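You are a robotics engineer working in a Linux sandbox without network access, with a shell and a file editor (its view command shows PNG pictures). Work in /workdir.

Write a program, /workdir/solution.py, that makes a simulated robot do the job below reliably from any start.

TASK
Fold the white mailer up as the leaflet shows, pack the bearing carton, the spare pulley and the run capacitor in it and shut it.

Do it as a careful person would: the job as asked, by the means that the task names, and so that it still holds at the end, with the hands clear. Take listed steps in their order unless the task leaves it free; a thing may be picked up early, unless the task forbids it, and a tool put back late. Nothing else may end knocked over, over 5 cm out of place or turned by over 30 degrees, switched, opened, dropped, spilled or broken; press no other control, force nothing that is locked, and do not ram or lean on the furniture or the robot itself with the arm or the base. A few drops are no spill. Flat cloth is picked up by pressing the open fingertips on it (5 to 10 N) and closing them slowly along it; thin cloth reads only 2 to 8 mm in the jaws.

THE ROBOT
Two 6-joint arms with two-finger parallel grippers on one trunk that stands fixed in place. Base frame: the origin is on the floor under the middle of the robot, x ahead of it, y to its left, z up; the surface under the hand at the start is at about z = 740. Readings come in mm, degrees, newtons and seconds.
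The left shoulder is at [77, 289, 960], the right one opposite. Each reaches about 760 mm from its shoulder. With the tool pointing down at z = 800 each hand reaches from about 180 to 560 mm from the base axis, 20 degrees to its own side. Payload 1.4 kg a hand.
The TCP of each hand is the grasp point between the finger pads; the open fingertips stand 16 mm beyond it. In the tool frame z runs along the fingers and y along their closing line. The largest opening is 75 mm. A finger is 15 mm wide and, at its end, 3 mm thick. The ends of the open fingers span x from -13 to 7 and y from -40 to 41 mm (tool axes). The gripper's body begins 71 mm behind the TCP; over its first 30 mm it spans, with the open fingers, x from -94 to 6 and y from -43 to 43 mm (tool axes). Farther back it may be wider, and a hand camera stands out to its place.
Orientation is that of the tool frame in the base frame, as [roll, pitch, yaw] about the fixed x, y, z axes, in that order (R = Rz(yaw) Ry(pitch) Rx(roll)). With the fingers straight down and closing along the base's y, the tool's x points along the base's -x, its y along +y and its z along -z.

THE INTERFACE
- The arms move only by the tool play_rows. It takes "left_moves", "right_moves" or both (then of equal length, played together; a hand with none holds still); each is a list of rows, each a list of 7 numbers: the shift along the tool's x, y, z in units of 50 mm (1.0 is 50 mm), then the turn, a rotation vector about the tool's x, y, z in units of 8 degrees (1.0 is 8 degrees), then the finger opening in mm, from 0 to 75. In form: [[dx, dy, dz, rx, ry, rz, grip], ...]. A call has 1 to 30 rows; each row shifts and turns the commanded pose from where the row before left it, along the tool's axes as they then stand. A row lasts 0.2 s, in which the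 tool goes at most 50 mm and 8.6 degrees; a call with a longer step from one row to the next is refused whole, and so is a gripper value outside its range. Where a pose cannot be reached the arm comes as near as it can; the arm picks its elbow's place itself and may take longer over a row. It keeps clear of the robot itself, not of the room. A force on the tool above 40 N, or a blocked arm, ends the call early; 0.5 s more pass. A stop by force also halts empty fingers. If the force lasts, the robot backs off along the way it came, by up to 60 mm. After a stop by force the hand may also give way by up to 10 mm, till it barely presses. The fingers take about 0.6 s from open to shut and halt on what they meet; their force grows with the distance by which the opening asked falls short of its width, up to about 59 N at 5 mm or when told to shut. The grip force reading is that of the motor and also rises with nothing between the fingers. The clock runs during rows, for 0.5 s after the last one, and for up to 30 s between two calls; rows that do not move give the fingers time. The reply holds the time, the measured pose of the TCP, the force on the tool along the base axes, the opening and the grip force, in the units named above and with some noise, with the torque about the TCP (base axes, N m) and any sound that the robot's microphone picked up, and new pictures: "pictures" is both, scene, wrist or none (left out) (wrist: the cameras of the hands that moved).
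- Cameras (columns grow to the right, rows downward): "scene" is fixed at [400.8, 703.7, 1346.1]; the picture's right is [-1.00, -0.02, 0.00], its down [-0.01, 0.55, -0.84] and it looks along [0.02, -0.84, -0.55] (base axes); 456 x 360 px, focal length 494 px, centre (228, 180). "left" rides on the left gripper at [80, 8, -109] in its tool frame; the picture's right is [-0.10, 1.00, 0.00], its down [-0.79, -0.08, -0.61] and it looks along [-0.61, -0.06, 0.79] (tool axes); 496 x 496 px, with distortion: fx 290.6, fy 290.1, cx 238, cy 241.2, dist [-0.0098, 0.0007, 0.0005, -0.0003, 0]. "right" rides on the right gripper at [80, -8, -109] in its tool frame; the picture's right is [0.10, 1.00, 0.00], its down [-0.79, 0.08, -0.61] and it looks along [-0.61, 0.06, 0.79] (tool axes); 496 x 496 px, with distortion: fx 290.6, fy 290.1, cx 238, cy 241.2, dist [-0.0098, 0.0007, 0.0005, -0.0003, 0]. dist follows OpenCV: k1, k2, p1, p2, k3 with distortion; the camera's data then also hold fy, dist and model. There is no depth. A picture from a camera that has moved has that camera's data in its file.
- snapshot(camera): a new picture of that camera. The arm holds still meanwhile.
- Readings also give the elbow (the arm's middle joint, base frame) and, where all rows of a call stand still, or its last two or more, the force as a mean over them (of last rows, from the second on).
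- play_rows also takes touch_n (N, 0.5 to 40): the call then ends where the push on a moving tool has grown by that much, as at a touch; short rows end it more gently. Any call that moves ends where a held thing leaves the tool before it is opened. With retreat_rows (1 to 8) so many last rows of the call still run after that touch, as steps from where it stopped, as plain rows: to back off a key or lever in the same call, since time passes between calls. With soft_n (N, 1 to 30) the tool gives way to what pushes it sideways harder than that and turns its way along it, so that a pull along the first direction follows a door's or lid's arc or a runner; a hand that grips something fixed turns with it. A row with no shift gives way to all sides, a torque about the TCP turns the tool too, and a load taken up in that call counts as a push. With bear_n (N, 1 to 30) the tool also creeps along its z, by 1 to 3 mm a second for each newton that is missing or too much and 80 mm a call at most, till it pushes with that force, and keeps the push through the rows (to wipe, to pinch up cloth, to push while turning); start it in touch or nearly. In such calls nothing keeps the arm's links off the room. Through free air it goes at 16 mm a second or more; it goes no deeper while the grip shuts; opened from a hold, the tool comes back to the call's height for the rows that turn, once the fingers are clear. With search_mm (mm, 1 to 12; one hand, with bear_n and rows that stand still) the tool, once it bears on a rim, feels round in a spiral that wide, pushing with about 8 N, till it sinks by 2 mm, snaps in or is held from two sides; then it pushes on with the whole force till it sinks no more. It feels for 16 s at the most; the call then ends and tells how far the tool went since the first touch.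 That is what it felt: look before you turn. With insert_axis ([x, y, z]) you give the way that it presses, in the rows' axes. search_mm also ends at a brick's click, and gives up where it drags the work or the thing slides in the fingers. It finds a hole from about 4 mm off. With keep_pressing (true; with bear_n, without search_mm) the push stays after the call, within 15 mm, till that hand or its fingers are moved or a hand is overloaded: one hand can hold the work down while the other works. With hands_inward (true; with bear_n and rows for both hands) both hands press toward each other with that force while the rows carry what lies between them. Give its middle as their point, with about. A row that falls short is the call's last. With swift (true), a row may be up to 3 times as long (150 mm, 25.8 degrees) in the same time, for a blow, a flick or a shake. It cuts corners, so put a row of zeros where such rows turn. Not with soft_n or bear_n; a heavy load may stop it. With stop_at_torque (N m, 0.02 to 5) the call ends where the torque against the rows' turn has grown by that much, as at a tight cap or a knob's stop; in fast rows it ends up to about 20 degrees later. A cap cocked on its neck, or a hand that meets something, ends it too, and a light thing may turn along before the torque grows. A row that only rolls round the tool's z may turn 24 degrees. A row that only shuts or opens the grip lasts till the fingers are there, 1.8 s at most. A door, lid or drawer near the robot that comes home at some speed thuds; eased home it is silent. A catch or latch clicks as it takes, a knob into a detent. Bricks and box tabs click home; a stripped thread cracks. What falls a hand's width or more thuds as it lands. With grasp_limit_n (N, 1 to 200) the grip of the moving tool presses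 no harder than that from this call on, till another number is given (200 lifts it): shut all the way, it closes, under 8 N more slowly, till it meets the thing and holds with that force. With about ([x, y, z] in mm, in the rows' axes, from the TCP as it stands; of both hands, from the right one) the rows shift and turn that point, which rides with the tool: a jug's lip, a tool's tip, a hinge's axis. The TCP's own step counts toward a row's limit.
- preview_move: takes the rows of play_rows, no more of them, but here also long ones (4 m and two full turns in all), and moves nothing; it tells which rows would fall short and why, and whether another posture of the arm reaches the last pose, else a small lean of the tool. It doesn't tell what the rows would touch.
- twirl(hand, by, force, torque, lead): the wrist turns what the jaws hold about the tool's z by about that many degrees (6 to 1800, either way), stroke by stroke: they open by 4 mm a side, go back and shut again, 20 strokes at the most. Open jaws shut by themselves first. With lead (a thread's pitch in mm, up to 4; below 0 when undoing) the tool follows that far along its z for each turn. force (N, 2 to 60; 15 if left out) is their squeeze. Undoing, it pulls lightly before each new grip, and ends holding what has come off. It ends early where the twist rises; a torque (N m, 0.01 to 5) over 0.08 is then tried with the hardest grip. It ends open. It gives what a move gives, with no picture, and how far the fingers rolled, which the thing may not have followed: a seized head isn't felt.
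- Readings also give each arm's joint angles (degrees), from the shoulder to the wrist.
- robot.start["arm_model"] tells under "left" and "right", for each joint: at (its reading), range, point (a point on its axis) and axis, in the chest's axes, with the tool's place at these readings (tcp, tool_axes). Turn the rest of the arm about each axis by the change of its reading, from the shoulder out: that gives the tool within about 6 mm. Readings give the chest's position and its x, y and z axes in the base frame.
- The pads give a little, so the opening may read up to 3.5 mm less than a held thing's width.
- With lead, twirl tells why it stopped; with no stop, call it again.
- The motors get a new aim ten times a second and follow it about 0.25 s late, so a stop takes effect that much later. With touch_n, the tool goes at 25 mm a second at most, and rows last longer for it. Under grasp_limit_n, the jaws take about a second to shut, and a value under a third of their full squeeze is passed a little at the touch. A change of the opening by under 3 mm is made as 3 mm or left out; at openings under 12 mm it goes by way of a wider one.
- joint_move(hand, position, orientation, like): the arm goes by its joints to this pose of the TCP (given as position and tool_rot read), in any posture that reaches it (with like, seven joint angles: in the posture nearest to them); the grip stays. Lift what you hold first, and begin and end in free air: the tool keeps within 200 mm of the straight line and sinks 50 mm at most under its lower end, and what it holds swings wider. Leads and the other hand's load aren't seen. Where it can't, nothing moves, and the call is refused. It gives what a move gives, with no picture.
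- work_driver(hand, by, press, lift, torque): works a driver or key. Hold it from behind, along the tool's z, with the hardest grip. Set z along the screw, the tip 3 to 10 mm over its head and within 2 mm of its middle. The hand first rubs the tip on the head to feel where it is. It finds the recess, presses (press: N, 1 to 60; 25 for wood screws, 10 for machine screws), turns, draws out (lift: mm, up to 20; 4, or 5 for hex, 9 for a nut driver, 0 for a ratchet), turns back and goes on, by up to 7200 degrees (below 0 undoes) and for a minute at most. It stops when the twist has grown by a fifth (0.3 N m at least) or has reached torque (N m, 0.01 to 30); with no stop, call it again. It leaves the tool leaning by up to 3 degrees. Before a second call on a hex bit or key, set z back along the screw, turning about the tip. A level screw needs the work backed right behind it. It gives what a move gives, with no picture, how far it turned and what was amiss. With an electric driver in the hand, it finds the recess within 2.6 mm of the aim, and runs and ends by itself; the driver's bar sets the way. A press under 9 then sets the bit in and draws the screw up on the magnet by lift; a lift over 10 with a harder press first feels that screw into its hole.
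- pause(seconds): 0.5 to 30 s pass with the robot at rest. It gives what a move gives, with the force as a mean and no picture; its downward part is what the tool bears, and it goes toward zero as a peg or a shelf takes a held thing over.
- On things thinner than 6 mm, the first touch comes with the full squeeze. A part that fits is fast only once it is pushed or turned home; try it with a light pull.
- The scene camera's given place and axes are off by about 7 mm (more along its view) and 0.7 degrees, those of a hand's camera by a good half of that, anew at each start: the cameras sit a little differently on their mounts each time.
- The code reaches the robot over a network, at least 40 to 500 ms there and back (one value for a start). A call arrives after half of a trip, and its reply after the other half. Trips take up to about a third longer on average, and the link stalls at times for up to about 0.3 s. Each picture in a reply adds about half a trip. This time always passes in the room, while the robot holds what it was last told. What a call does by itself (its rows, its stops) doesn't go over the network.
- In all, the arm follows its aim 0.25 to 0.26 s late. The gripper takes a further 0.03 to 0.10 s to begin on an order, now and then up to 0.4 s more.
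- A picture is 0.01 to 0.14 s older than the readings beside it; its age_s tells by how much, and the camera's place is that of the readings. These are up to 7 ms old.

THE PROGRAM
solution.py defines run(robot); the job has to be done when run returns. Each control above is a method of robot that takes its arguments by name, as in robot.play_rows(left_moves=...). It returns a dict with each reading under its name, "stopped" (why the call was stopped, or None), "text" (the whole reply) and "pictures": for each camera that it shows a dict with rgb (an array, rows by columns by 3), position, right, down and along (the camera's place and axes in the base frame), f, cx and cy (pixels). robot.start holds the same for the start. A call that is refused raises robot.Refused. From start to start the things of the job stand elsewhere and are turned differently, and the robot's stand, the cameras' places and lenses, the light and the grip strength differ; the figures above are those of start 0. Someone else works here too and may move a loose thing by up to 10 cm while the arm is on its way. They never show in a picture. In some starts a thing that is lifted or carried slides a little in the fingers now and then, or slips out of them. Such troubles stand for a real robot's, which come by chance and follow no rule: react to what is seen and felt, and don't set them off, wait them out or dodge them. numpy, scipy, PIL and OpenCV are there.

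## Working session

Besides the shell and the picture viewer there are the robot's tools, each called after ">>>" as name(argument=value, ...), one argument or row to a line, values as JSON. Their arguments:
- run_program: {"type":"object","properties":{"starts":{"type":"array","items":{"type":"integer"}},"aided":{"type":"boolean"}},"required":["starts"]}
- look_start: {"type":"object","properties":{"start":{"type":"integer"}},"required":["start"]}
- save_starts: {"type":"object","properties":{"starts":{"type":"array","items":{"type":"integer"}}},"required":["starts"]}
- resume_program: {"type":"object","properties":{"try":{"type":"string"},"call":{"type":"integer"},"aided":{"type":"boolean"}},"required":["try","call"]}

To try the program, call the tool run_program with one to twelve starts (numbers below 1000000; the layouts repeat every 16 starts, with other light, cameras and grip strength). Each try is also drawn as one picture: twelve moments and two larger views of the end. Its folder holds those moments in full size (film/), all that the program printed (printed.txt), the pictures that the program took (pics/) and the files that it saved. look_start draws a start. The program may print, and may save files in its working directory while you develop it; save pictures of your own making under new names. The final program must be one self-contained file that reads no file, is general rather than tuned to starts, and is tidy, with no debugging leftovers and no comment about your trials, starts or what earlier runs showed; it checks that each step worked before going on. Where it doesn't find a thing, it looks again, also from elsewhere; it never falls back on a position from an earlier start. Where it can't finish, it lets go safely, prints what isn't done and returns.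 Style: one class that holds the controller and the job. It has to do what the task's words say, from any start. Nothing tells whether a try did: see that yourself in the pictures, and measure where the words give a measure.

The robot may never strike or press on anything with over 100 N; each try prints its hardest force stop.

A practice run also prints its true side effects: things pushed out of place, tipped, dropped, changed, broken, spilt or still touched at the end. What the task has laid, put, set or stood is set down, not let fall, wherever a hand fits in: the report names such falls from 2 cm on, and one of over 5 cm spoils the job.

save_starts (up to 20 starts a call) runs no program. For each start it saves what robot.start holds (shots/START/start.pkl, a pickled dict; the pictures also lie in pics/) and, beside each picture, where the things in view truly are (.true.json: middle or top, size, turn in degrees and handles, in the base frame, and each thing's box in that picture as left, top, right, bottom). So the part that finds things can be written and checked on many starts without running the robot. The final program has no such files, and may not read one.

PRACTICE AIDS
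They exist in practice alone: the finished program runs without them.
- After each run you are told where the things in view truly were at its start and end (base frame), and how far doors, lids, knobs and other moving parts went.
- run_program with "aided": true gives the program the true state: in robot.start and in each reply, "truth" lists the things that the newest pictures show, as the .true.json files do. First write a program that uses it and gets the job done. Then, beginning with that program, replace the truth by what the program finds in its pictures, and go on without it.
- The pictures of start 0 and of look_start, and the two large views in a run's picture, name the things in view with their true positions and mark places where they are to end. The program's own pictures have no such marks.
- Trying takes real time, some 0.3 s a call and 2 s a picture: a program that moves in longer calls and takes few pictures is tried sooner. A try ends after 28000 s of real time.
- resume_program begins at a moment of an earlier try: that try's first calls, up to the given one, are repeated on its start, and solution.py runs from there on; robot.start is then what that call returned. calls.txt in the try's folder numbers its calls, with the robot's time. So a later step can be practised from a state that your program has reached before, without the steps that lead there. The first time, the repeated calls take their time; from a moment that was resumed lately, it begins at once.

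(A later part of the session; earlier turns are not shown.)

View /workdir/w/all_right.png

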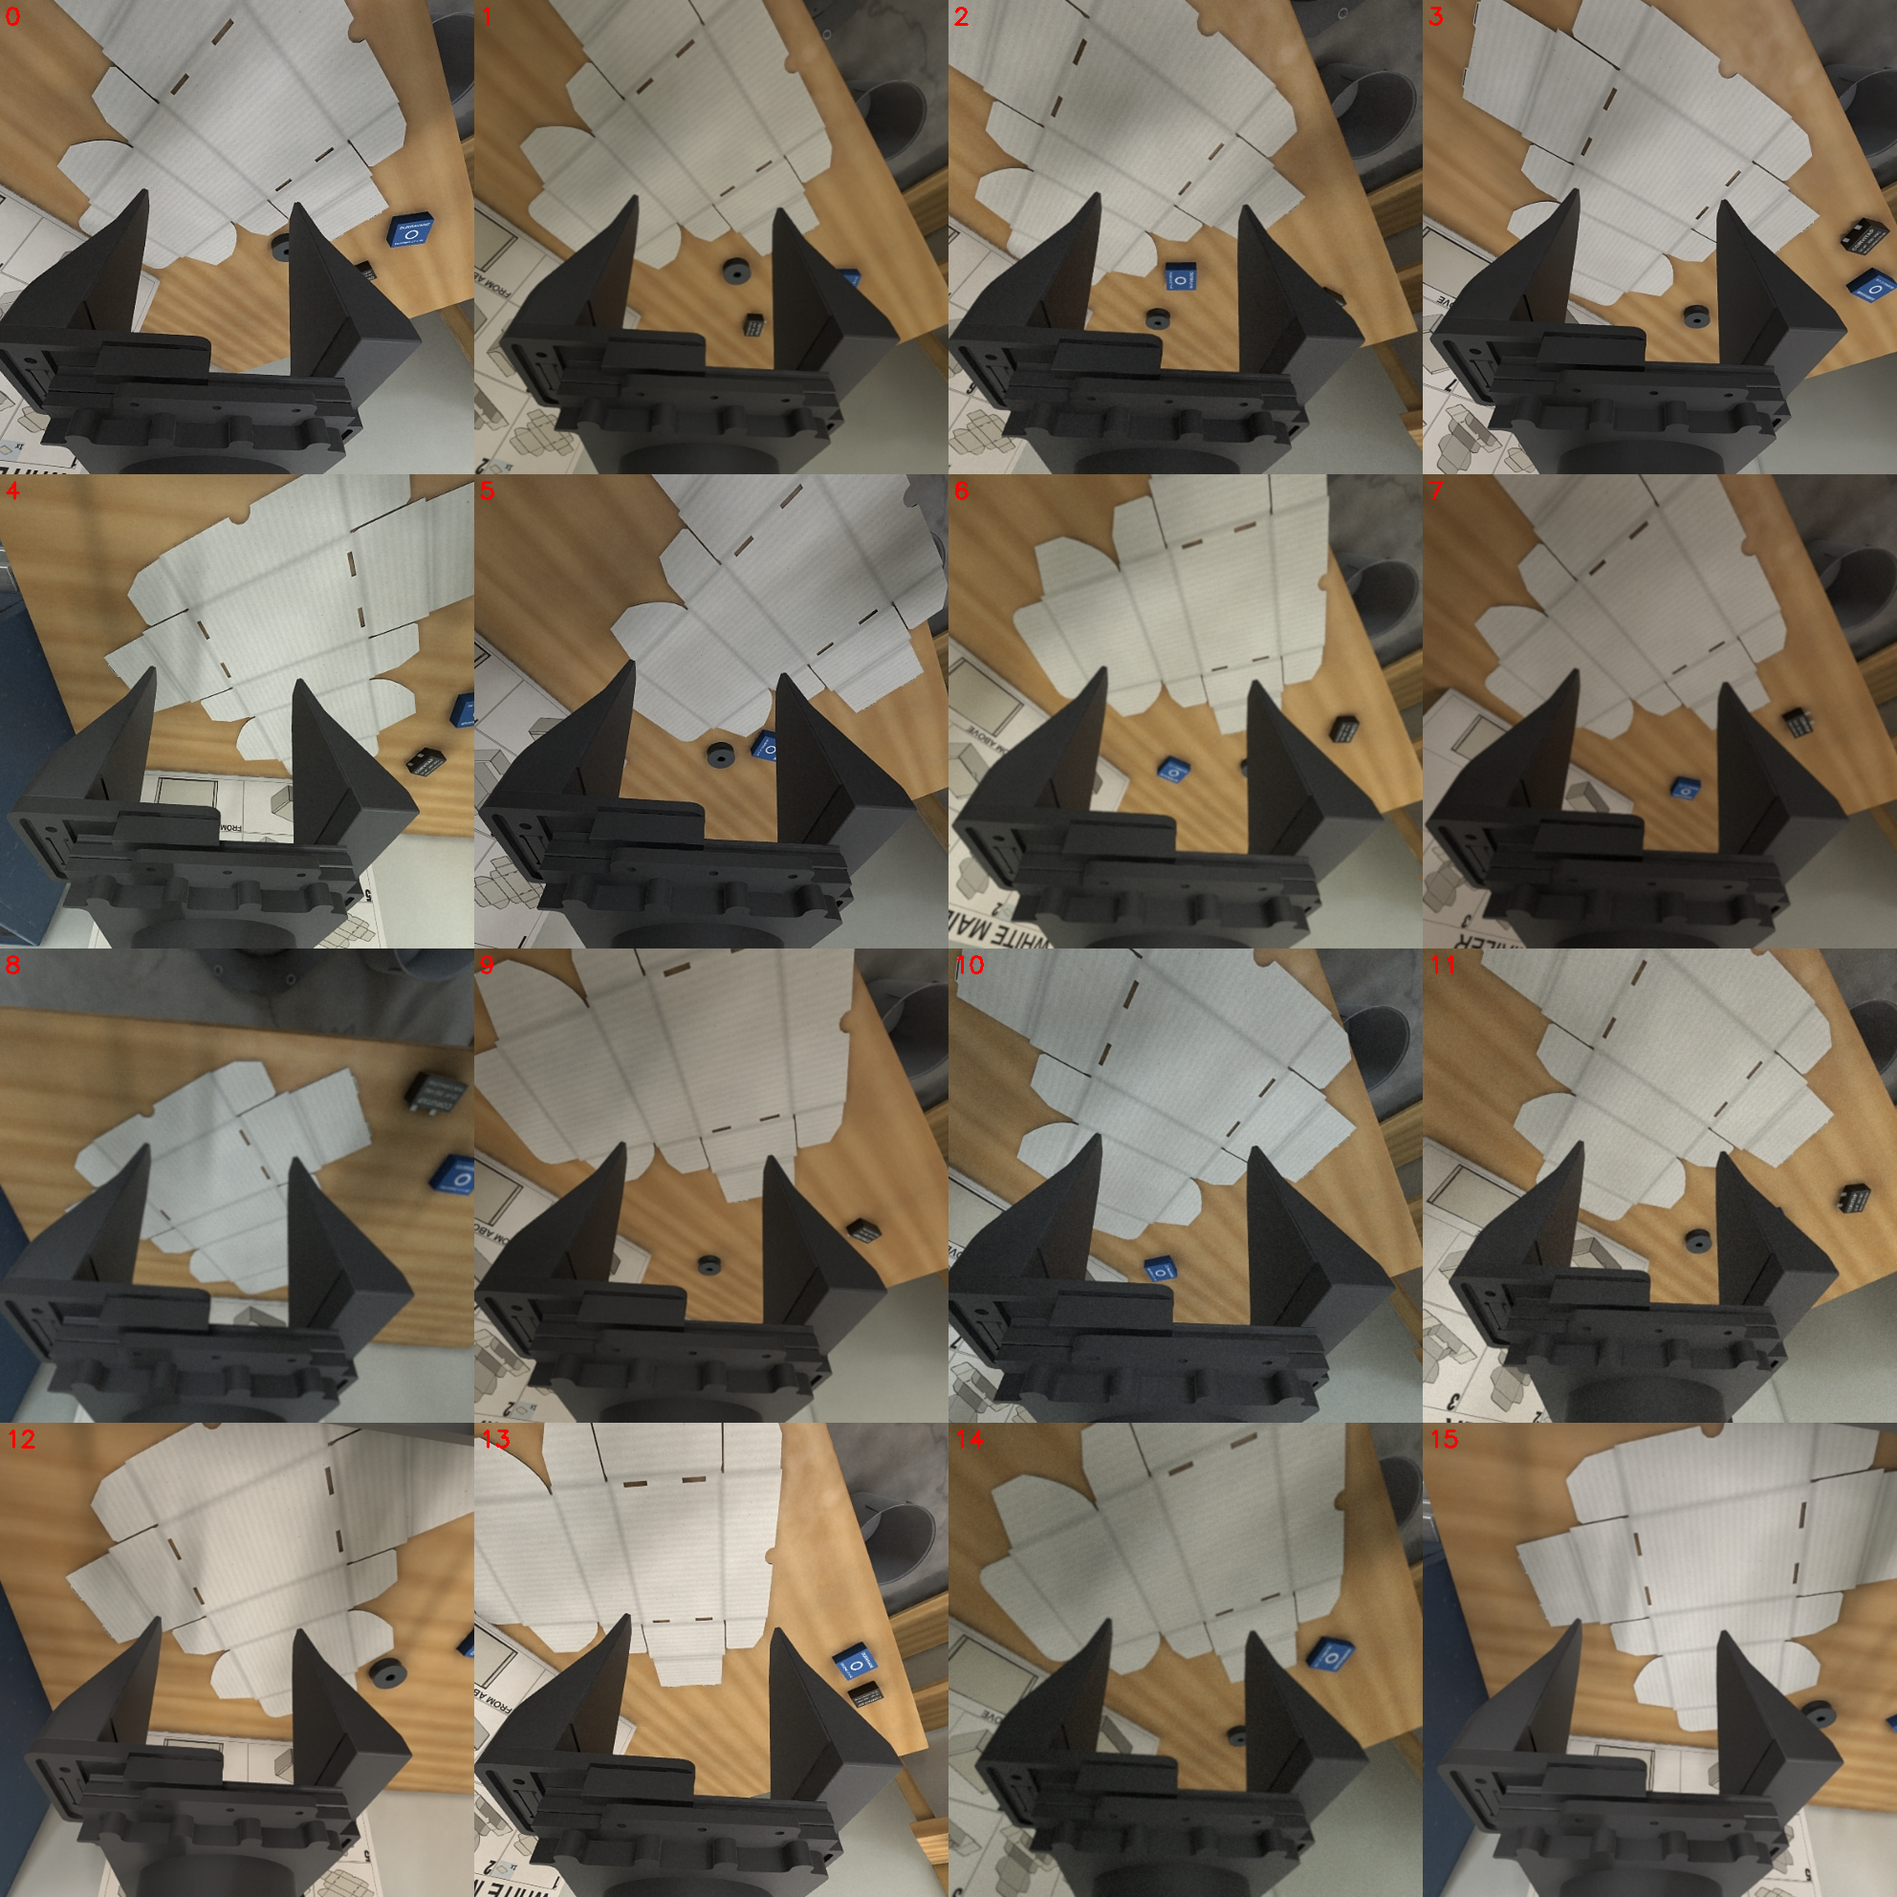

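```bash
cd /workdir; cat > w/t2.py <<'E'
import json, pickle, numpy as np, collections
acc=collections.defaultdict(list)
for s in range(16):
    T={}
    for c in ['scene','right','left']:
        for t in json.load(open(f'shots/{s}/pics/000_{c}.true.json'))['things']: T[t['name']]=t
    m=T['white mailer']; c=np.array(m['centre']); 
    # refine yaw from pivots
    a=np.radians(m['yaw'])
    R=np.array([[np.cos(a),-np.sin(a),0],[np.sin(a),np.cos(a),0],[0,0,1]])
    for n,t in T.items():
        if 'moves' in t:
            h=(np.array(t['handles'][0])-c)@R if 'handles' in t else np.zeros(3)
            acc[n].append(np.r_[(np.array(t['centre'])-c)@R,(np.array(t['pivot'])-c)@R,np.array(t['axis'])@R,h,t['now'],t['shut_open']])
        elif 'inside' in n: acc[n].append(np.r_[(np.array(t['top'])-c)@R])
np.set_printoptions(precision=1,suppress=True,linewidth=200)
for n in sorted(acc): print(f'{n[13:]:20s}',len(acc[n]),np.mean(acc[n],0))
E
python3 w/t2.py; python3 -c "
import numpy, scipy, cv2; print(numpy.__version__, scipy.__version__, cv2.__version__)
import importlib
for m in ['matplotlib','mujoco','numba','sklearn','torch','skimage']:
    try: importlib.import_module(m); print(m,'ok')
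    except Exception as e: print(m,'no')
"; which gcc g++
```

```text
back wall            16 [ 0.2 90.7  0.   0.1 59.   0.   1.  -0.   0.   0.   0.   0.   0.  90.   0. ]
front wall           16 [  0.  -90.2   0.   -0.1 -59.1   0.   -1.    0.    0.    0.    0.    0.    0.   90.    0. ]
inside               16 [-0.1  4.   2. ]
left back ear        14 [-116.1   89.3    0.   -89.7   91.4    0.     0.     1.     0.  -136.8   85.5    0.     0.    90.     0. ]
left front ear       12 [-116.2  -89.2    0.   -90.   -91.2    0.     0.     1.     0.  -137.1  -85.     0.     0.    90.     0. ]
left inner wall      5 [-194.3   -0.2    0.  -163.2   -0.     0.    -0.     1.     0.  -217.4   -0.3    0.     0.    90.     0. ]
left lid wing        3 [-104.7  180.7    0.   -81.6  178.2    0.     0.     1.     0.  -127.2  192.7    0.     0.    90.     0. ]
left outer wall      15 [-125.    -0.1    0.   -93.4    0.     0.     0.     1.     0.     0.     0.     0.     0.    90.     0. ]
left wall top        8 [-159.8    0.2    0.  -156.2    0.4    0.     0.     1.     0.     0.     0.     0.     0.    90.     0. ]
lid                  9 [  0.1 179.4   0.    0.1 121.9   0.    1.    0.    0.    0.    0.    0.    0.   90.    0. ]
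right back ear       15 [116.2  89.2   0.   90.1  91.1   0.   -0.   -1.    0.  137.   85.1   0.    0.   90.    0. ]
right front ear      15 [116.  -89.3   0.   89.9 -91.4   0.   -0.   -1.    0.  136.9 -85.5   0.    0.   90.    0. ]
right inner wall     11 [194.2  -0.3   0.  163.   -0.1   0.   -0.   -1.    0.  217.3  -0.2   0.    0.   90.    0. ]
right lid wing       6 [105.4 180.    0.   82.2 177.9   0.    0.   -1.    0.  128.1 192.3   0.    0.   90.    0. ]
right outer wall     16 [125.   -0.1   0.   93.2  -0.1   0.   -0.   -1.    0.    0.    0.    0.    0.   90.    0. ]
right wall top       15 [159.8  -0.1   0.  156.3  -0.    0.   -0.   -1.    0.    0.    0.    0.    0.   90.    0. ]
2.3.5 1.16.1 4.12.0
matplotlib no
mujoco ok
numba no
sklearn no
torch no
skimage nowhich: no gcc in (/usr/local/sbin:/usr/local/bin:/usr/sbin:/usr/bin:/sbin:/bin)
which: no g++ in (/usr/local/sbin:/usr/local/bin:/usr/sbin:/usr/bin:/sbin:/bin)
```

```bash
cd /workdir; cat > w/ortho.py <<'E'
import pickle, numpy as np, cv2
from PIL import Image
def proj(p,P):
    d=P-p['position']; z=d@p['along']; x=d@p['right']/z; y=d@p['down']/z
    if 'dist' in p:
        k=p['dist']; r2=x*x+y*y; s=1+k[0]*r2+k[1]*r2*r2
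        x,y=x*s+2*k[2]*x*y+k[3]*(r2+2*x*x), y*s+k[2]*(r2+2*y*y)+2*k[3]*x*y
    return np.where(z>0,p['f']*x+p['cx'],-9),p.get('fy',p['f'])*y+p['cy']
if __name__=='__main__':
  ims=[]
  for s in range(16):
    d=pickle.load(open(f'shots/{s}/start.pkl','rb'))
    sc=3.2
    xs=1200-np.arange(400)*sc; ys=750-np.arange(480)*sc
    P=np.stack(np.broadcast_arrays(xs[:,None],ys[None,:],740.),-1)
    out=np.zeros((400,480,3),np.uint8)
    for c in ['left','right','scene']:
        p=d['pictures'][c]; u,v=proj(p,P)
        im=cv2.remap(p['rgb'],u.astype('f4'),v.astype('f4'),cv2.INTER_LINEAR)
        m=(im.max(-1)>60)|((out.max(-1)==0))
        out[m]=im[m]
    f=lambda x,y:(int((750-y)/sc),int((1200-x)/sc))
    for y in (300,-300):
        cv2.circle(out,f(60,y),5,(255,0,0),-1); cv2.circle(out,f(60,y),int(535/sc),(255,0,0),1)
    cv2.drawMarker(out,f(330,0),(0,255,0))
    cv2.putText(out,str(s),(5,25),0,0.8,(255,255,0),2)
    ims.append(out)
  Image.fromarray(np.vstack([np.hstack(ims[i*4:i*4+4]) for i in range(4)])).save(f'w/ortho.png')
E
python3 w/ortho.py
```

```text
(no output)
```

View /workdir/w/ortho.png

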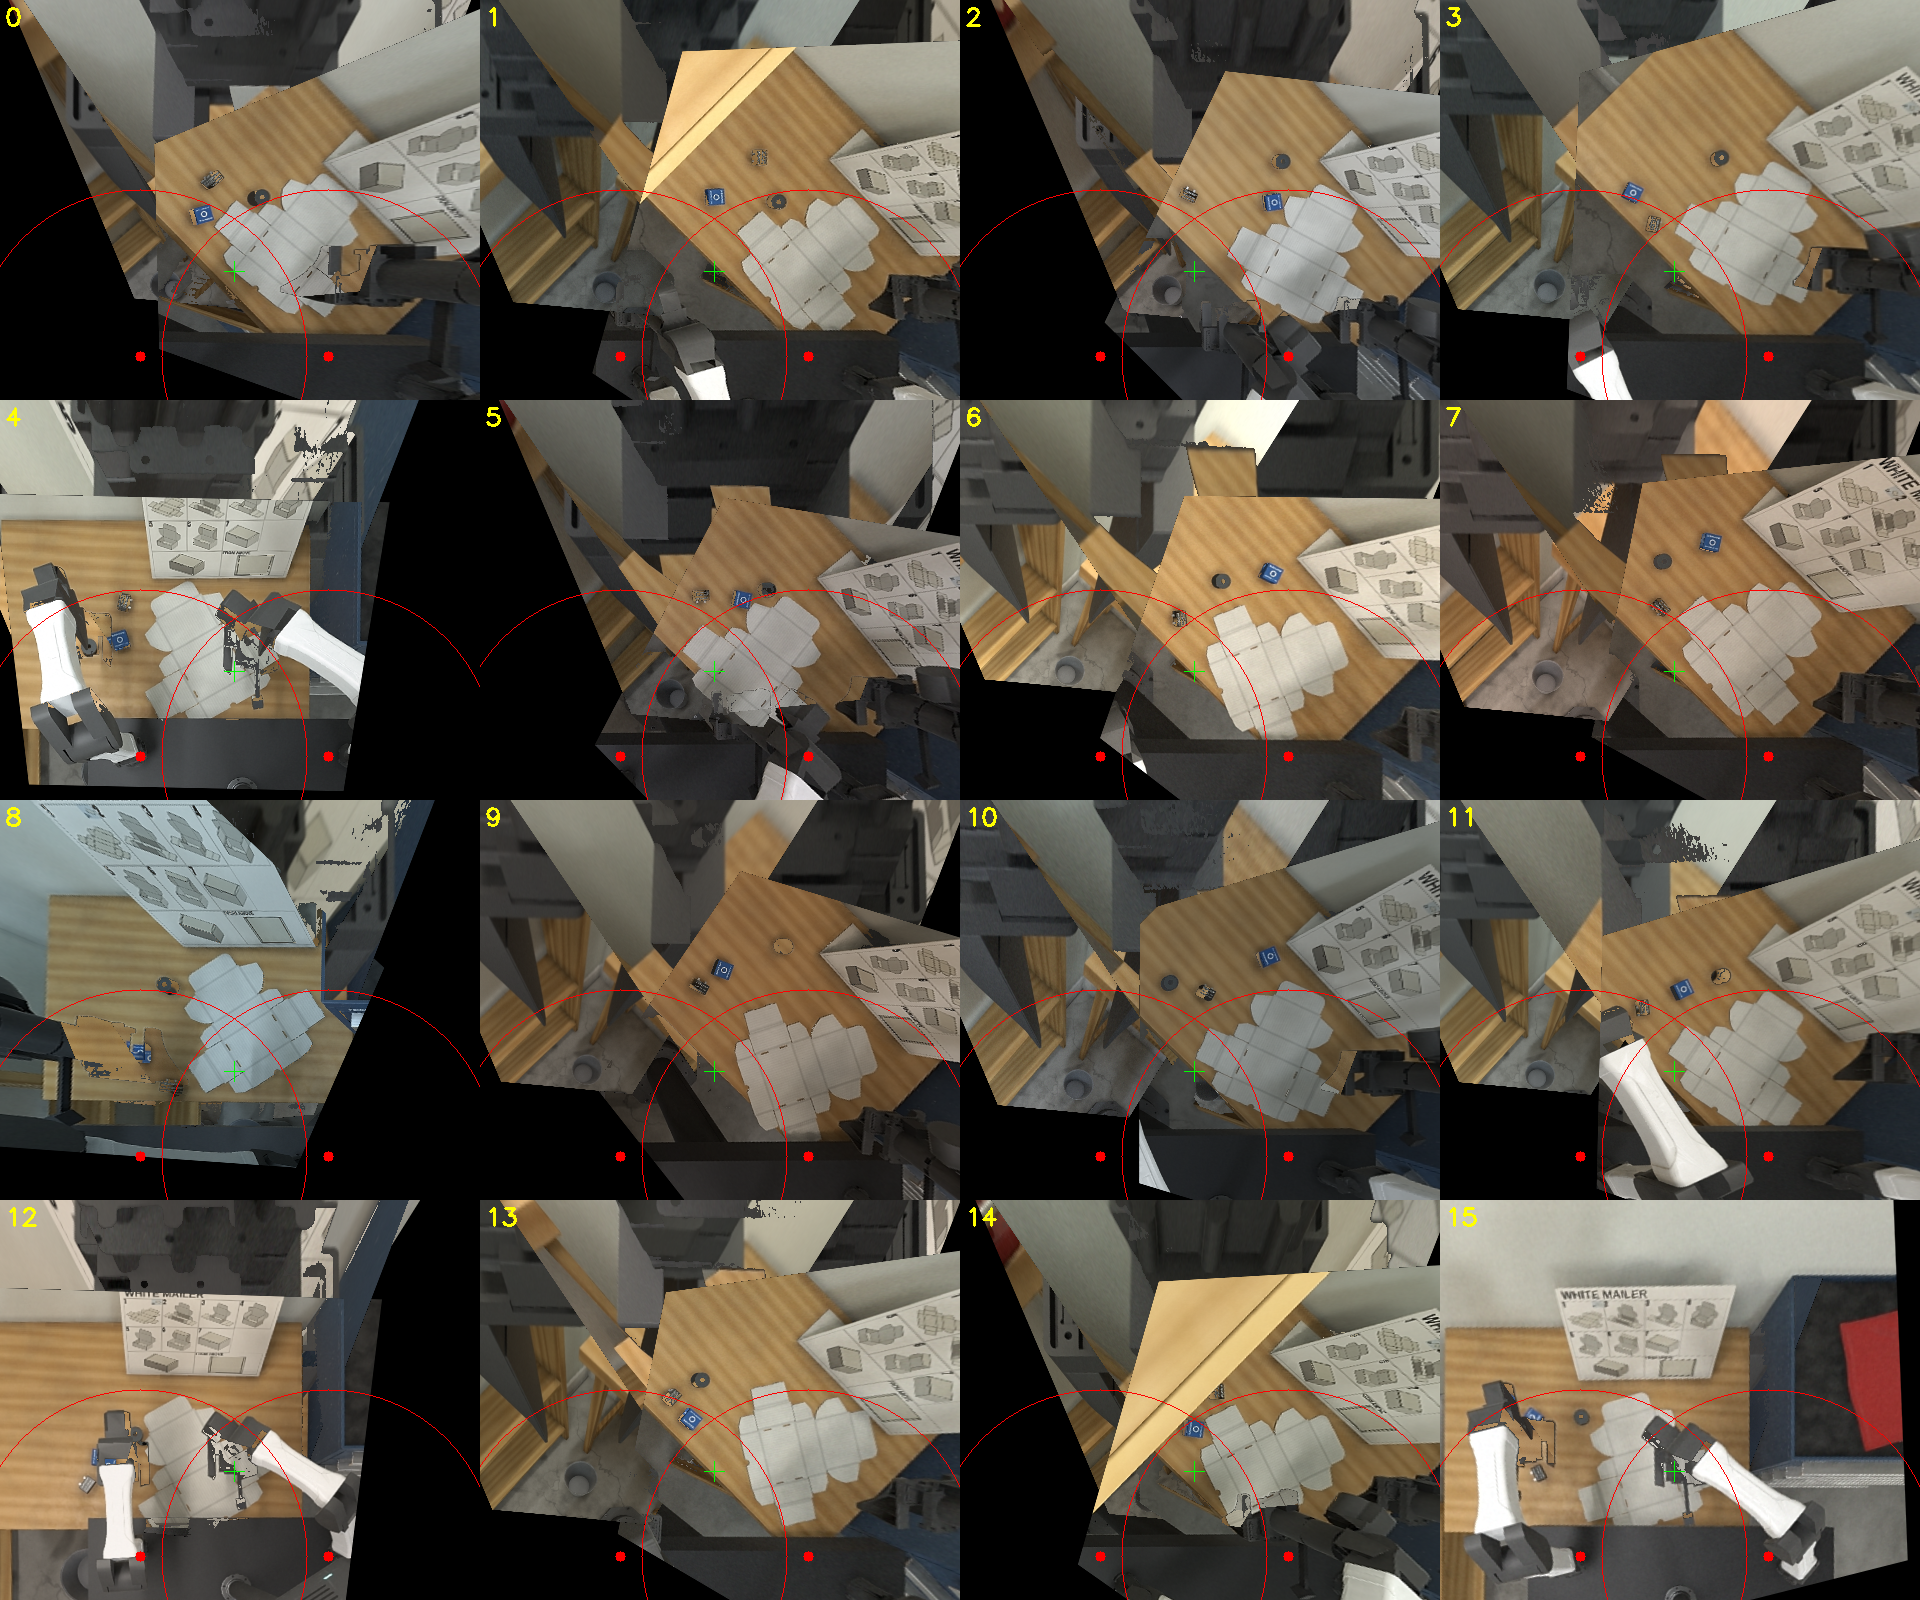

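```bash
cd /workdir; cat > w/lib0.py <<'E'
import numpy as np, cv2, pickle, time
from scipy.spatial.transform import Rotation as Rot
np.set_printoptions(precision=1,suppress=True,linewidth=200)
def rpy(a): return Rot.from_euler('xyz',a,degrees=True).as_matrix()
def rv(v): return Rot.from_rotvec(np.asarray(v,float),degrees=True).as_matrix()
def logR(R): return Rot.from_matrix(R).as_rotvec(degrees=True)
DOWN=np.diag([-1.,1,-1])
def ori(yaw=0,pitch=0,side=0):
    """yaw about base z; pitch>0: fingers point forward (away from camera side); side>0: fingers point to the left"""
    return rv([0,0,yaw])@rv([0,-pitch,0])@rv([side,0,0])@DOWN
class C:
    def __init__(s,robot):
        s.r=robot; s.last=robot.start; s.cmd={}; s.grip={}; s.n=0; s.log=[]
        for h in ('left','right'):
            s.cmd[h]=s.meas(h); s.grip[h]=float(min(75,max(0,s.last[h+'_finger_gap'])))
    def meas(s,h): return np.array(s.last[h+'_position'],float),rpy(s.last[h+'_tool_rot'])
    def rows(s,h,p,R,g,n):
        p0,R0=s.cmd[h]; w=logR(R0.T@R)/n; out=[]; Rc=R0
        for i in range(n):
            out.append([*(Rc.T@(p-p0)/n/50),*(w/8),g]); Rc=Rc@rv(w)
        s.cmd[h]=(np.array(p,float),R); s.grip[h]=g
        return [[float(x) for x in r] for r in out]
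    def go(s,step=30,astep=7,hold=0,opt={},**tg):
        n=1; T={}
        for h,t in tg.items():
            p=np.array(t[0],float); R=t[1] if len(t)>1 and t[1] is not None else s.cmd[h][1]; g=t[2] if len(t)>2 else s.grip[h]
            T[h]=(p,R,g)
            n=max(n,int(np.ceil(np.linalg.norm(p-s.cmd[h][0])/step)),int(np.ceil(np.linalg.norm(logR(s.cmd[h][1].T@R))/astep)))
        rows={h+'_moves':s.rows(h,*T[h],n)+[[0,0,0,0,0,0,float(T[h][2])]]*hold for h in T}
        for i in range(0,n+hold,30):
            s.last=s.r.play_rows(**{k:v[i:i+30] for k,v in rows.items()},**opt); s.n+=1
            if s.last['stopped']: print('STOP',s.last['stopped']); break
        for h in T:
            p,R=s.meas(h); print(s.n,h,'cmd',s.cmd[h][0],'err',p-s.cmd[h][0],logR(R@s.cmd[h][1].T),'F',np.array(s.last[h+'_ft_force']),'g',s.last[h+'_finger_gap'])
        return s.last
    def snap(s,cam,name):
        r=s.r.snapshot(camera=cam); s.n+=1
        pickle.dump(r,open(name+'.pkl','wb')); return r
E
cat > w/e1.py <<'E'
def run(robot):
    c=C(robot)
    r=c.go(right=([330,-100,1000],ori(0,0)))
    print(r['text'], r.keys())
    for i in range(3): c.go(right=(c.cmd['right'][0],))
    c.go(right=([400,-60,1000],ori(20,0)))
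    c.go(right=([400,-60,900],ori(20,0)))
    c.go(right=([400,-60,1000],ori(20,0)))
    c.go(right=([400,-60,900],ori(20,0)),hold=5)
    for d in (2,4,6,8,6,4,2,0,-2,-4): c.go(right=([400+d,-60,900],))
    for d in (2,4,6,8,6,4,2,0,-2,-4): c.go(right=([400,-60,900+d],))
    c.go(right=([420,60,1000],ori(10,15)))
    r=c.snap('right','a'); print(r['text'], r.keys())
    c.go(right=([540,90,960],ori(10,30)))
    c.snap('right','b')
    c.go(right=([380,70,1020],ori(20,-20)))
    c.snap('right','c')
    c.snap('scene','d')
E
cat w/lib0.py w/e1.py > solution.py
```

```text
(no output)
```

>>> run_program(
  starts=[4],
  aided=true,
)

```text
start 4: the program ran to its end; ended at 31 s after 35 calls; force stops 0; side effects: none; picture: runs/002_start4/film.png
truly, at the start (base frame, mm): white mailer middle [317.0, 68.0, 741.0], turned -61.0 degrees; bearing carton middle [414.0, 365.0, 749.0], turned -73.0 degrees; white mailer inside top [320.0, 70.0, 743.0], turned -61.0 degrees; spare pulley middle [397.0, 460.0, 749.0], turned -124.0 degrees; run capacitor middle [531.0, 350.0, 750.0], turned 167.0 degrees; white mailer front wall middle [238.0, 23.0, 741.0], turned to 0.0 degrees (shut 90.0, open 0.0); white mailer right front ear middle [296.0, -77.0, 741.0], turned to -0.0 degrees (shut 90.0, open 0.0); white mailer right outer wall middle [378.0, -41.0, 741.0], turned to -0.0 degrees (shut 90.0, open 0.0); white mailer right wall top middle [395.0, -72.0, 741.0], turned to 0.0 degrees (shut 90.0, open 0.0); white mailer left front ear middle [182.0, 125.0, 741.0], turned to -0.0 degrees (shut 90.0, open 0.0); white mailer back wall middle [396.0, 112.0, 741.0], turned to -0.0 degrees (shut 90.0, open 0.0); white mailer left outer wall middle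 [255.0, 176.0, 741.0], turned to -0.0 degrees (shut 90.0, open 0.0); white mailer left inner wall middle [221.0, 237.0, 741.0], turned to 0.0 degrees (shut 90.0, open 0.0); white mailer right inner wall middle [412.0, -101.0, 741.0], turned to 0.0 degrees (shut 90.0, open 0.0); white mailer right back ear middle [452.0, 10.0, 741.0], turned to 0.0 degrees (shut 90.0, open 0.0); white mailer left back ear middle [337.0, 213.0, 741.0], turned to 0.0 degrees (shut 90.0, open 0.0)
truly, at the end (base frame, mm): white mailer middle [317.0, 68.0, 741.0], turned -61.0 degrees; bearing carton middle [414.0, 365.0, 749.0], turned -73.0 degrees; white mailer inside top [320.0, 70.0, 743.0], turned -61.0 degrees; spare pulley middle [397.0, 460.0, 749.0], turned -124.0 degrees; run capacitor middle [531.0, 350.0, 750.0], turned 167.0 degrees; white mailer right back ear middle [452.0, 10.0, 741.0], turned to 0.0 degrees (shut 90.0, open 0.0); white mailer right lid wing middle [525.0, 64.0, 741.0], turned to 0.0 degrees (shut 90.0, open 0.0); leaflet middle [684.0, 57.0, 883.0], turned -89.0 degrees; white mailer right outer wall middle [378.0, -41.0, 741.0], turned to -0.0 degrees (shut 90.0, open 0.0); white mailer right wall top middle [395.0, -72.0, 741.0], turned to 0.0 degrees (shut 90.0, open 0.0); white mailer back wall middle [396.0, 112.0, 741.0], turned to -0.0 degrees (shut 90.0, open 0.0); white mailer right inner wall middle [412.0, -101.0, 741.0], turned to 0.0 degrees (shut 90.0, open 0.0); white mailer lid middle [473.0, 156.0, 741.0], turned to -0.0 degrees (shut 90.0, open 0.0); white mailer left inner wall middle [221.0, 237.0, 741.0], turned to 0.0 degrees (shut 90.0, open 0.0); white mailer left back ear middle [337.0, 213.0, 741.0], turned to 0.0 degrees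 (shut 90.0, open 0.0); white mailer left lid wing middle [422.0, 248.0, 741.0], turned to 0.0 degrees (shut 90.0, open 0.0)
truly, parts that move: white mailer front wall turns from 90 (shut) to 0 (open) degrees: 0 at the start, 0 to 0 on the way, 0 at the end; white mailer right front ear turns from 90 (shut) to 0 (open) degrees: -0 at the start, -0 to -0 on the way, -0 at the end; white mailer right outer wall turns from 90 (shut) to 0 (open) degrees: -0 at the start, -0 to -0 on the way, -0 at the end; white mailer right wall top turns from 90 (shut) to 0 (open) degrees: 0 at the start, 0 to 0 on the way, 0 at the end; white mailer left front ear turns from 90 (shut) to 0 (open) degrees: -0 at the start, -0 to -0 on the way, -0 at the end; white mailer back wall turns from 90 (shut) to 0 (open) degrees: -0 at the start, -0 to -0 on the way, -0 at the end; white mailer left outer wall turns from 90 (shut) to 0 (open) degrees: -0 at the start, -0 to -0 on the way, -0 at the end; white mailer left inner wall turns from 90 (shut) to 0 (open) degrees: 0 at the start, 0 to 0 on the way, 0 at the end
.2] [  0.3  -0.5 -13.4] F [-1.4 -0.9 -0.6] g 75.1
8 right cmd [400. -60. 900.] err [-45.4 -26.9   1.3] [  0.5  -0.6 -13.4] F [ 0.1 -0.3  0.1] g 75.1
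9 right cmd [402. -60. 900.] err [-47.5 -28.   -0.8] [  0.2  -0.4 -13.5] F [-2.7 -0.8 -0.1] g 75.1
10 right cmd [404. -60. 900.] err [-47.6 -27.4   0.1] [  0.2  -0.5 -13.3] F [-0.3  0.7  0.6] g 75.1
11 right cmd [406. -60. 900.] err [-47.4 -27.6  -0.2] [  0.2  -0.5 -13.4] F [-1.2 -0.1  0.4] g 75.1
12 right cmd [408. -60. 900.] err [-47.4 -29.1   0.4] [  0.2  -0.4 -13.4] F [-1.9 -1.8 -0.8] g 75.1
13 right cmd [406. -60. 900.] err [-46.4 -27.9   0.2] [  0.2  -0.5 -13.2] F [ 1.2  1.  -0.5] g 75.1
14 right cmd [404. -60. 900.] err [-45.9 -28.1  -1. ] [  0.1  -0.3 -13.2] F [2.3 0.7 0.4] g 75.1
15 right cmd [402. -60. 900.] err [-46.  -29.2  -1.9] [ -0.1  -0.1 -13.2] F [ 2.3  1.1 -0.1] g 75.1
16 right cmd [400. -60. 900.] err [-46.3 -29.2  -2.6] [ -0.1  -0.  -13.3] F [1.8 0.4 0.1] g 75.1
17 right cmd [398. -60. 900.] err [-45.  -27.8  -3.6] [ -0.1  -0.  -13.3] F [1.  0.1 0.3] g 75.1
18 right cmd [396. -60. 900.] err [-44.9 -26.8  -3. ] [ -0.1  -0.  -13.3] F [2.3 0.8 0.1] g 75.1
19 right cmd [400. -60. 902.] err [-46.5 -27.3  -1.8] [  0.   -0.2 -13.4] F [-0.9 -0.1  0. ] g 75.1
20 right cmd [400. -60. 904.] err [-45.8 -27.   -1.3] [  0.   -0.2 -13.4] F [-1.1 -0.6 -0.2] g 75.1
21 right cmd [400. -60. 906.] err [-46.1 -27.4  -2.8] [  0.   -0.2 -13.4] F [0.8 0.5 0.1] g 75.1
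22 right cmd [400. -60. 908.] err [-46.5 -27.5  -4. ] [ -0.1  -0.1 -13.4] F [ 0.1  0.2 -0.2] g 75.1
23 right cmd [400. -60. 906.] err [-45.9 -27.   -1.4] [  0.   -0.2 -13.3] F [-0.3 -0.6  0.7] g 75.1
24 right cmd [400. -60. 904.] err [-45.1 -26.6  -0.3] [  0.2  -0.3 -13.4] F [0.7 0.2 0.4] g 75.1
25 right cmd [400. -60. 902.] err [-46.4 -27.8  -1.5] [  0.   -0.2 -13.4] F [ 0.8  0.1 -0.3] g 75.1
26 right cmd [400. -60. 900.] err [-46.1 -27.1  -0.2] [  0.2  -0.3 -13.3] F [ 0.2 -0.4 -0.7] g 75.1
27 right cmd [400. -60. 898.] err [-45.2 -27.4  -0.4] [  0.3  -0.4 -13.4] F [-0.9  0.1  0.9] g 75.1
28 right cmd [400. -60. 896.] err [-45.3 -26.6   0.3] [  0.3  -0.5 -13.3] F [ 1.   0.8 -0.7] g 75.1
29 right cmd [ 420.   60. 1000.] err [-26.4 -47.8 -11.2] [  0.1   1.3 -12.1] F [2.9 2.3 2.2] g 75.1
taken dict_keys(['stopped', 'text', 'taken', 'truth', 'pictures'])
31 right cmd [540.  90. 960.] err [-56.5 -74.6  -3.1] [  0.3   5.3 -12. ] F [-1.3 -1.1  0.6] g 75.1
33 right cmd [ 380.   70. 1020.] err [101.4 -56.1 -63.8] [  7.3 -43.9 -21.1] F [-0.9 -1.4 -0.3] g 75.1
```

```bash
cd /workdir; ls runs/002_start4 runs/002_start4/*/; head -c 3500 runs/002_start4/printed.txt; head -8 runs/002_start4/calls.txt
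```

```text
runs/002_start4:
a.pkl
b.pkl
c.pkl
calls.txt
d.pkl
film
film.png
pics
printed.txt
solution.py

runs/002_start4/film/:
00_0s.png
01_6s.png
02_6s.png
03_12s.png
04_17s.png
05_17s.png
06_23s.png
07_23s.png
08_28s.png
09_31s.png
10_31s.png
11_31s.png

runs/002_start4/pics/:
000_left.json
000_left.png
000_right.json
000_right.png
000_scene.json
000_scene.png
035_right.json
035_right.png
037_right.json
037_right.png
039_right.json
039_right.png
040_scene.json
040_scene.png
1 right cmd [ 330. -100. 1000.] err [ 0.1 -0.1 -2.6] [-0.4  0.3  0.1] F [ 0.5 -0.2 -1.3] g 75.1
time_s: 1.6
left_position: [292.8, 393.9, 951.3]
left_tool_rot: [180.0, 0.1, 179.8]
left_ft_force: [0.7, -0.1, -0.3]
left_moment: [-0.01, 0.01, -0.01]
left_finger_gap: 75.1
left_grasp_force: 0.0
left_joint angles: [-18.7, 4.7, 0.0, 106.2, 69.0, 90.0, -18.9]
left_elbow: [99.0, 313.0, 1223.0]
right_position: [330.1, -100.1, 997.4]
right_tool_rot: [-179.6, -0.3, -179.9]
right_ft_force: [0.5, -0.2, -1.3]
right_moment: [0.02, -0.02, 0.01]
right_finger_gap: 75.1
right_grasp_force: 0.1
right_joint angles: [32.6, 23.2, 0.0, 72.6, 84.6, 90.2, 32.4]
right_elbow: [165.2, -232.7, 1202.9]
right joints allow a turn about the tool's z of: [80.0, -160.0]
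chest position: [0.0, 0.0, 960.1]
chest axes: [[1.0, 0.0, 0.0], [0.0, 1.0, 0.0], [0.0, 0.0, 1.0]] dict_keys(['stopped', 'text', 'time_s', 'left_position', 'left_tool_rot', 'left_ft_force', 'left_moment', 'left_finger_gap', 'left_grasp_force', 'left_joint angles', 'left_elbow', 'right_position', 'right_tool_rot', 'right_ft_force', 'right_moment', 'right_finger_gap', 'right_grasp_force', 'right_joint angles', 'right_elbow', "right joints allow a turn about the tool's z of", 'chest position', 'chest axes', 'truth', 'pictures'])
2 right cmd [ 330. -100. 1000.] err [ 0.6 -0.7 -2.9] [-0.3  0.3  0. ] F [ 0.1 -0.2  0.5] g 75.1
3 right cmd [ 330. -100. 1000.] err [ 0.6 -0.7 -2.8] [-0.3  0.3  0. ] F [-0.2  0.  -0.5] g 75.1
4 right cmd [ 330. -100. 1000.] err [ 0.6 -0.7 -2.8] [-0.3  0.3  0. ] F [-0.8  0.2 -1.4] g 75.1
5 right cmd [ 400.  -60. 1000.] err [-45.7 -28.9   0.1] [  0.3  -0.4 -13.5] F [-1.6 -1.  -0.7] g 75.1
6 right cmd [400. -60. 900.] err [-45.3 -26.4   1.4] [  0.5  -0.6 -13.4] F [-0.3 -0.2  0.5] g 75.1
7 right cmd [ 400.  -60. 1000.] err [-46.5 -27.8   0.2] [  0.3  -0.5 -13.4] F [-1.4 -0.9 -0.6] g 75.1
8 right cmd [400. -60. 900.] err [-45.4 -26.9   1.3] [  0.5  -0.6 -13.4] F [ 0.1 -0.3  0.1] g 75.1
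9 right cmd [402. -60. 900.] err [-47.5 -28.   -0.8] [  0.2  -0.4 -13.5] F [-2.7 -0.8 -0.1] g 75.1
10 right cmd [404. -60. 900.] err [-47.6 -27.4   0.1] [  0.2  -0.5 -13.3] F [-0.3  0.7  0.6] g 75.1
11 right cmd [406. -60. 900.] err [-47.4 -27.6  -0.2] [  0.2  -0.5 -13.4] F [-1.2 -0.1  0.4] g 75.1
12 right cmd [408. -60. 900.] err [-47.4 -29.1   0.4] [  0.2  -0.4 -13.4] F [-1.9 -1.8 -0.8] g 75.1
13 right cmd [406. -60. 900.] err [-46.4 -27.9   0.2] [  0.2  -0.5 -13.2] F [ 1.2  1.  -0.5] g 75.1
14 right cmd [404. -60. 900.] err [-45.9 -28.1  -1. ] [  0.1  -0.3 -13.2] F [2.3 0.7 0.4] g 75.1
15 right cmd [402. -60. 900.] err [-46.  -29.2  -1.9] [ -0.1  -0.1 -13.2] F [ 2.3  1.1 -0.1] g 75.1
16 right cmd [400. -60. 900.] err [-46.3 -29.2  -2.6] [ -0.1  -0.  -13.3] F [1.8 0.4 0.1] g 75.1
17 right cmd [398. -60. 900.] err [-45.  -27.8  -3.6] [ -0.1  -0.  -13.3] F [1.  0.1 0.3] g 75.1
18 right cmd [396. -60. 900.] err [-44.9 -26.8  -3. ] [ -0.1  -0.  -13.3] F [2.3 0.8 0.1] g 75.1
19 right cmd [400. -60. 902.] err [-46.5 -27.3  -1.8] [  0.   -0.2 -13.4] F [-0.9 -0.1  0. ] g 75.1
20 right cmd [400. -60. 904.] err [-45.8 -27.   -1.3] [  0.   -0.2 -13.4] F [-1.1 -0.6 -0.2] g 75.1
21 right cmd [400. -60. 906.] err [-46.1 -27.4  -2.8] [  0.   -0.2 -13.4] F [0.8 0.5 0.1] g 75.1
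22 right cmd [400. -60. 908.] err [-46.5 -27.5  -4. ] [ -0.1  -0.1 -13.4] F [ 0.1  0.2 -0.2] g 75.1
23 right cmd [400. -60. 906.] err [-45.9 -27.   -1.4] [  0.   -0.2 -13.3] F [-0.3 -0.6  0.7] g 75.1
24 right cmd [400. -60. 904.] err [-45.1 -26.6  -0.31 1.6 s play_rows
2 2.4 s play_rows
3 3.2 s play_rows
4 4.0 s play_rows
5 5.0 s play_rows
6 6.4 s play_rows
7 7.8 s play_rows
8 10.2 s play_rows
```

```bash
cd /workdir; python3 -c "
import pickle
from PIL import Image
import numpy as np
ims=[pickle.load(open(f'runs/002_start4/{n}.pkl','rb'))['pictures']['right']['rgb'] for n in 'abc']
Image.fromarray(np.hstack([i[::-1,::-1] for i in ims])).save('w/v.png')
"
```

```text
(no output)
```

View /workdir/w/v.png

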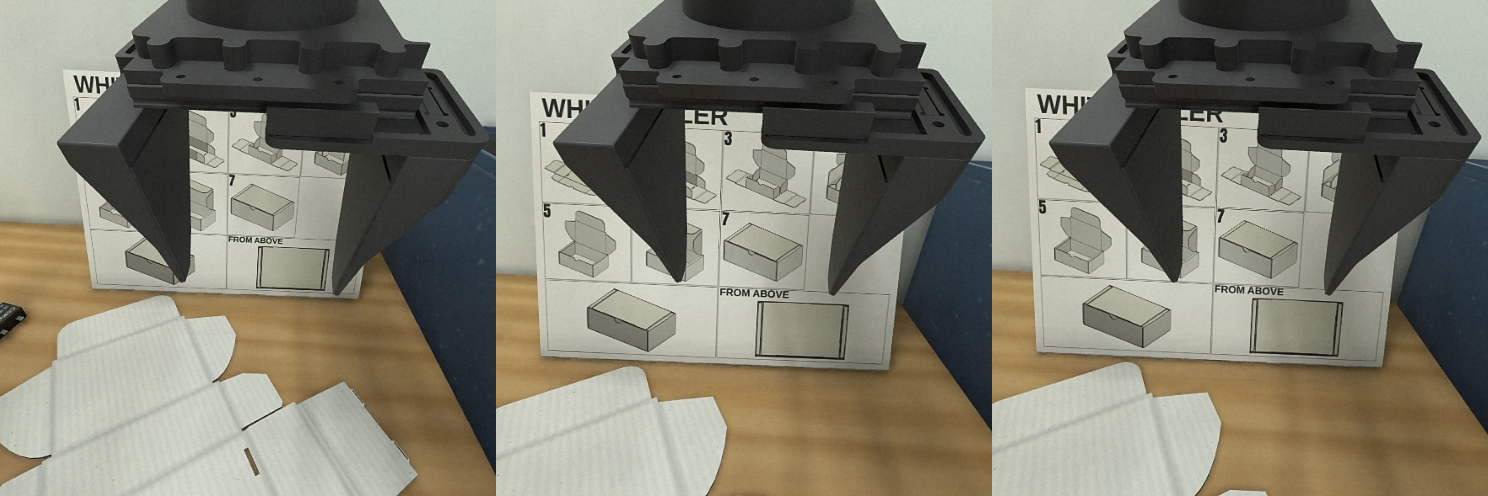

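```bash
cd /workdir; cat > w/k0.py <<'E'
import pickle, numpy as np
from scipy.spatial.transform import Rotation as Rot
np.set_printoptions(precision=3,suppress=True,linewidth=200)
for s in (0,3,4,9):
  d=pickle.load(open(f'shots/{s}/start.pkl','rb'))
  for h in ('left','right'):
    m=d['arm_model'][h]
    P=np.array(m['point']);A=np.array(m['axis']);q=np.array(m['at']);t=np.array(m['tcp']);R=np.array(m['tool_axes']).T
    ref=np.array([0,0,0,90,0,90,0.])
    for j in [6,5,4,3,1,0]:
        Q=Rot.from_rotvec(A[j]/np.linalg.norm(A[j])*(ref[j]-q[j]),degrees=True).as_matrix()
        for k in range(j+1,7): P[k]=Q@(P[k]-P[j])+P[j]; A[k]=Q@A[k]
        t=Q@(t-P[j])+P[j]; R=Q@R
    if s==0: print(h); print(np.c_[P,A]); print(R)
    print(P[[1,3,4,5,6]][:,[0,2]].ravel(),t)
E
python3 w/k0.py
```

```text
left
[[ 60.    300.    -40.9     0.      0.     -1.   ]
 [ 79.998 299.925   0.     -0.      1.      0.   ]
 [ 79.998 299.925   0.      0.      0.      0.   ]
 [ 80.021 300.007 263.955  -0.      1.     -0.   ]
 [325.035 299.93  323.961  -0.      1.      0.   ]
 [399.032 300.053 363.483   0.      0.      1.   ]
 [434.336 299.978 323.942  -1.      0.      0.   ]]
[[-0.  0.  1.]
 [ 0.  1. -0.]
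 [-1.  0. -0.]]
[ 79.998   0.     80.021 263.955 325.035 323.961 399.032 363.483 434.336 323.942] [565.325 299.978 280.   ]
right
[[  60.    -300.     -40.9      0.       0.       1.   ]
 [  79.986 -299.931    0.       0.       1.       0.   ]
 [  79.986 -299.931    0.       0.       0.       0.   ]
 [  79.975 -299.934  263.967    0.       1.       0.   ]
 [ 324.949 -299.961  324.046    0.       1.       0.   ]
 [ 398.931 -299.973  363.58     0.      -0.      -1.   ]
 [ 434.258 -299.986  324.042    1.      -0.       0.   ]]
[[ 0.  0.  1.]
 [-0.  1. -0.]
 [-1. -0.  0.]]
[ 79.986   0.     79.975 263.967 324.949 324.046 398.931 363.58  434.258 324.042] [ 565.259 -300.019  280.093]
[ 79.949   0.     79.982 263.953 325.04  324.011 399.022 363.468 434.347 323.94 ] [565.308 300.049 279.989]
[ 80.      0.     80.036 263.984 325.015 324.021 399.05  363.545 434.316 323.982] [ 565.325 -300.025  280.007]
[ 80.049   0.     79.954 263.98  324.978 324.014 399.026 363.516 434.278 323.975] [565.327 299.969 280.023]
[ 80.025  -0.     80.047 264.016 324.974 323.974 398.974 363.525 434.274 323.987] [ 565.315 -299.952  280.004]
[ 80.024   0.     80.063 264.036 324.979 324.004 398.999 363.552 434.285 324.046] [565.308 300.008 280.096]
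[ 79.99    0.     80.004 263.966 324.997 324.011 399.007 363.568 434.303 323.981] [ 565.267 -299.99   280.042]
```

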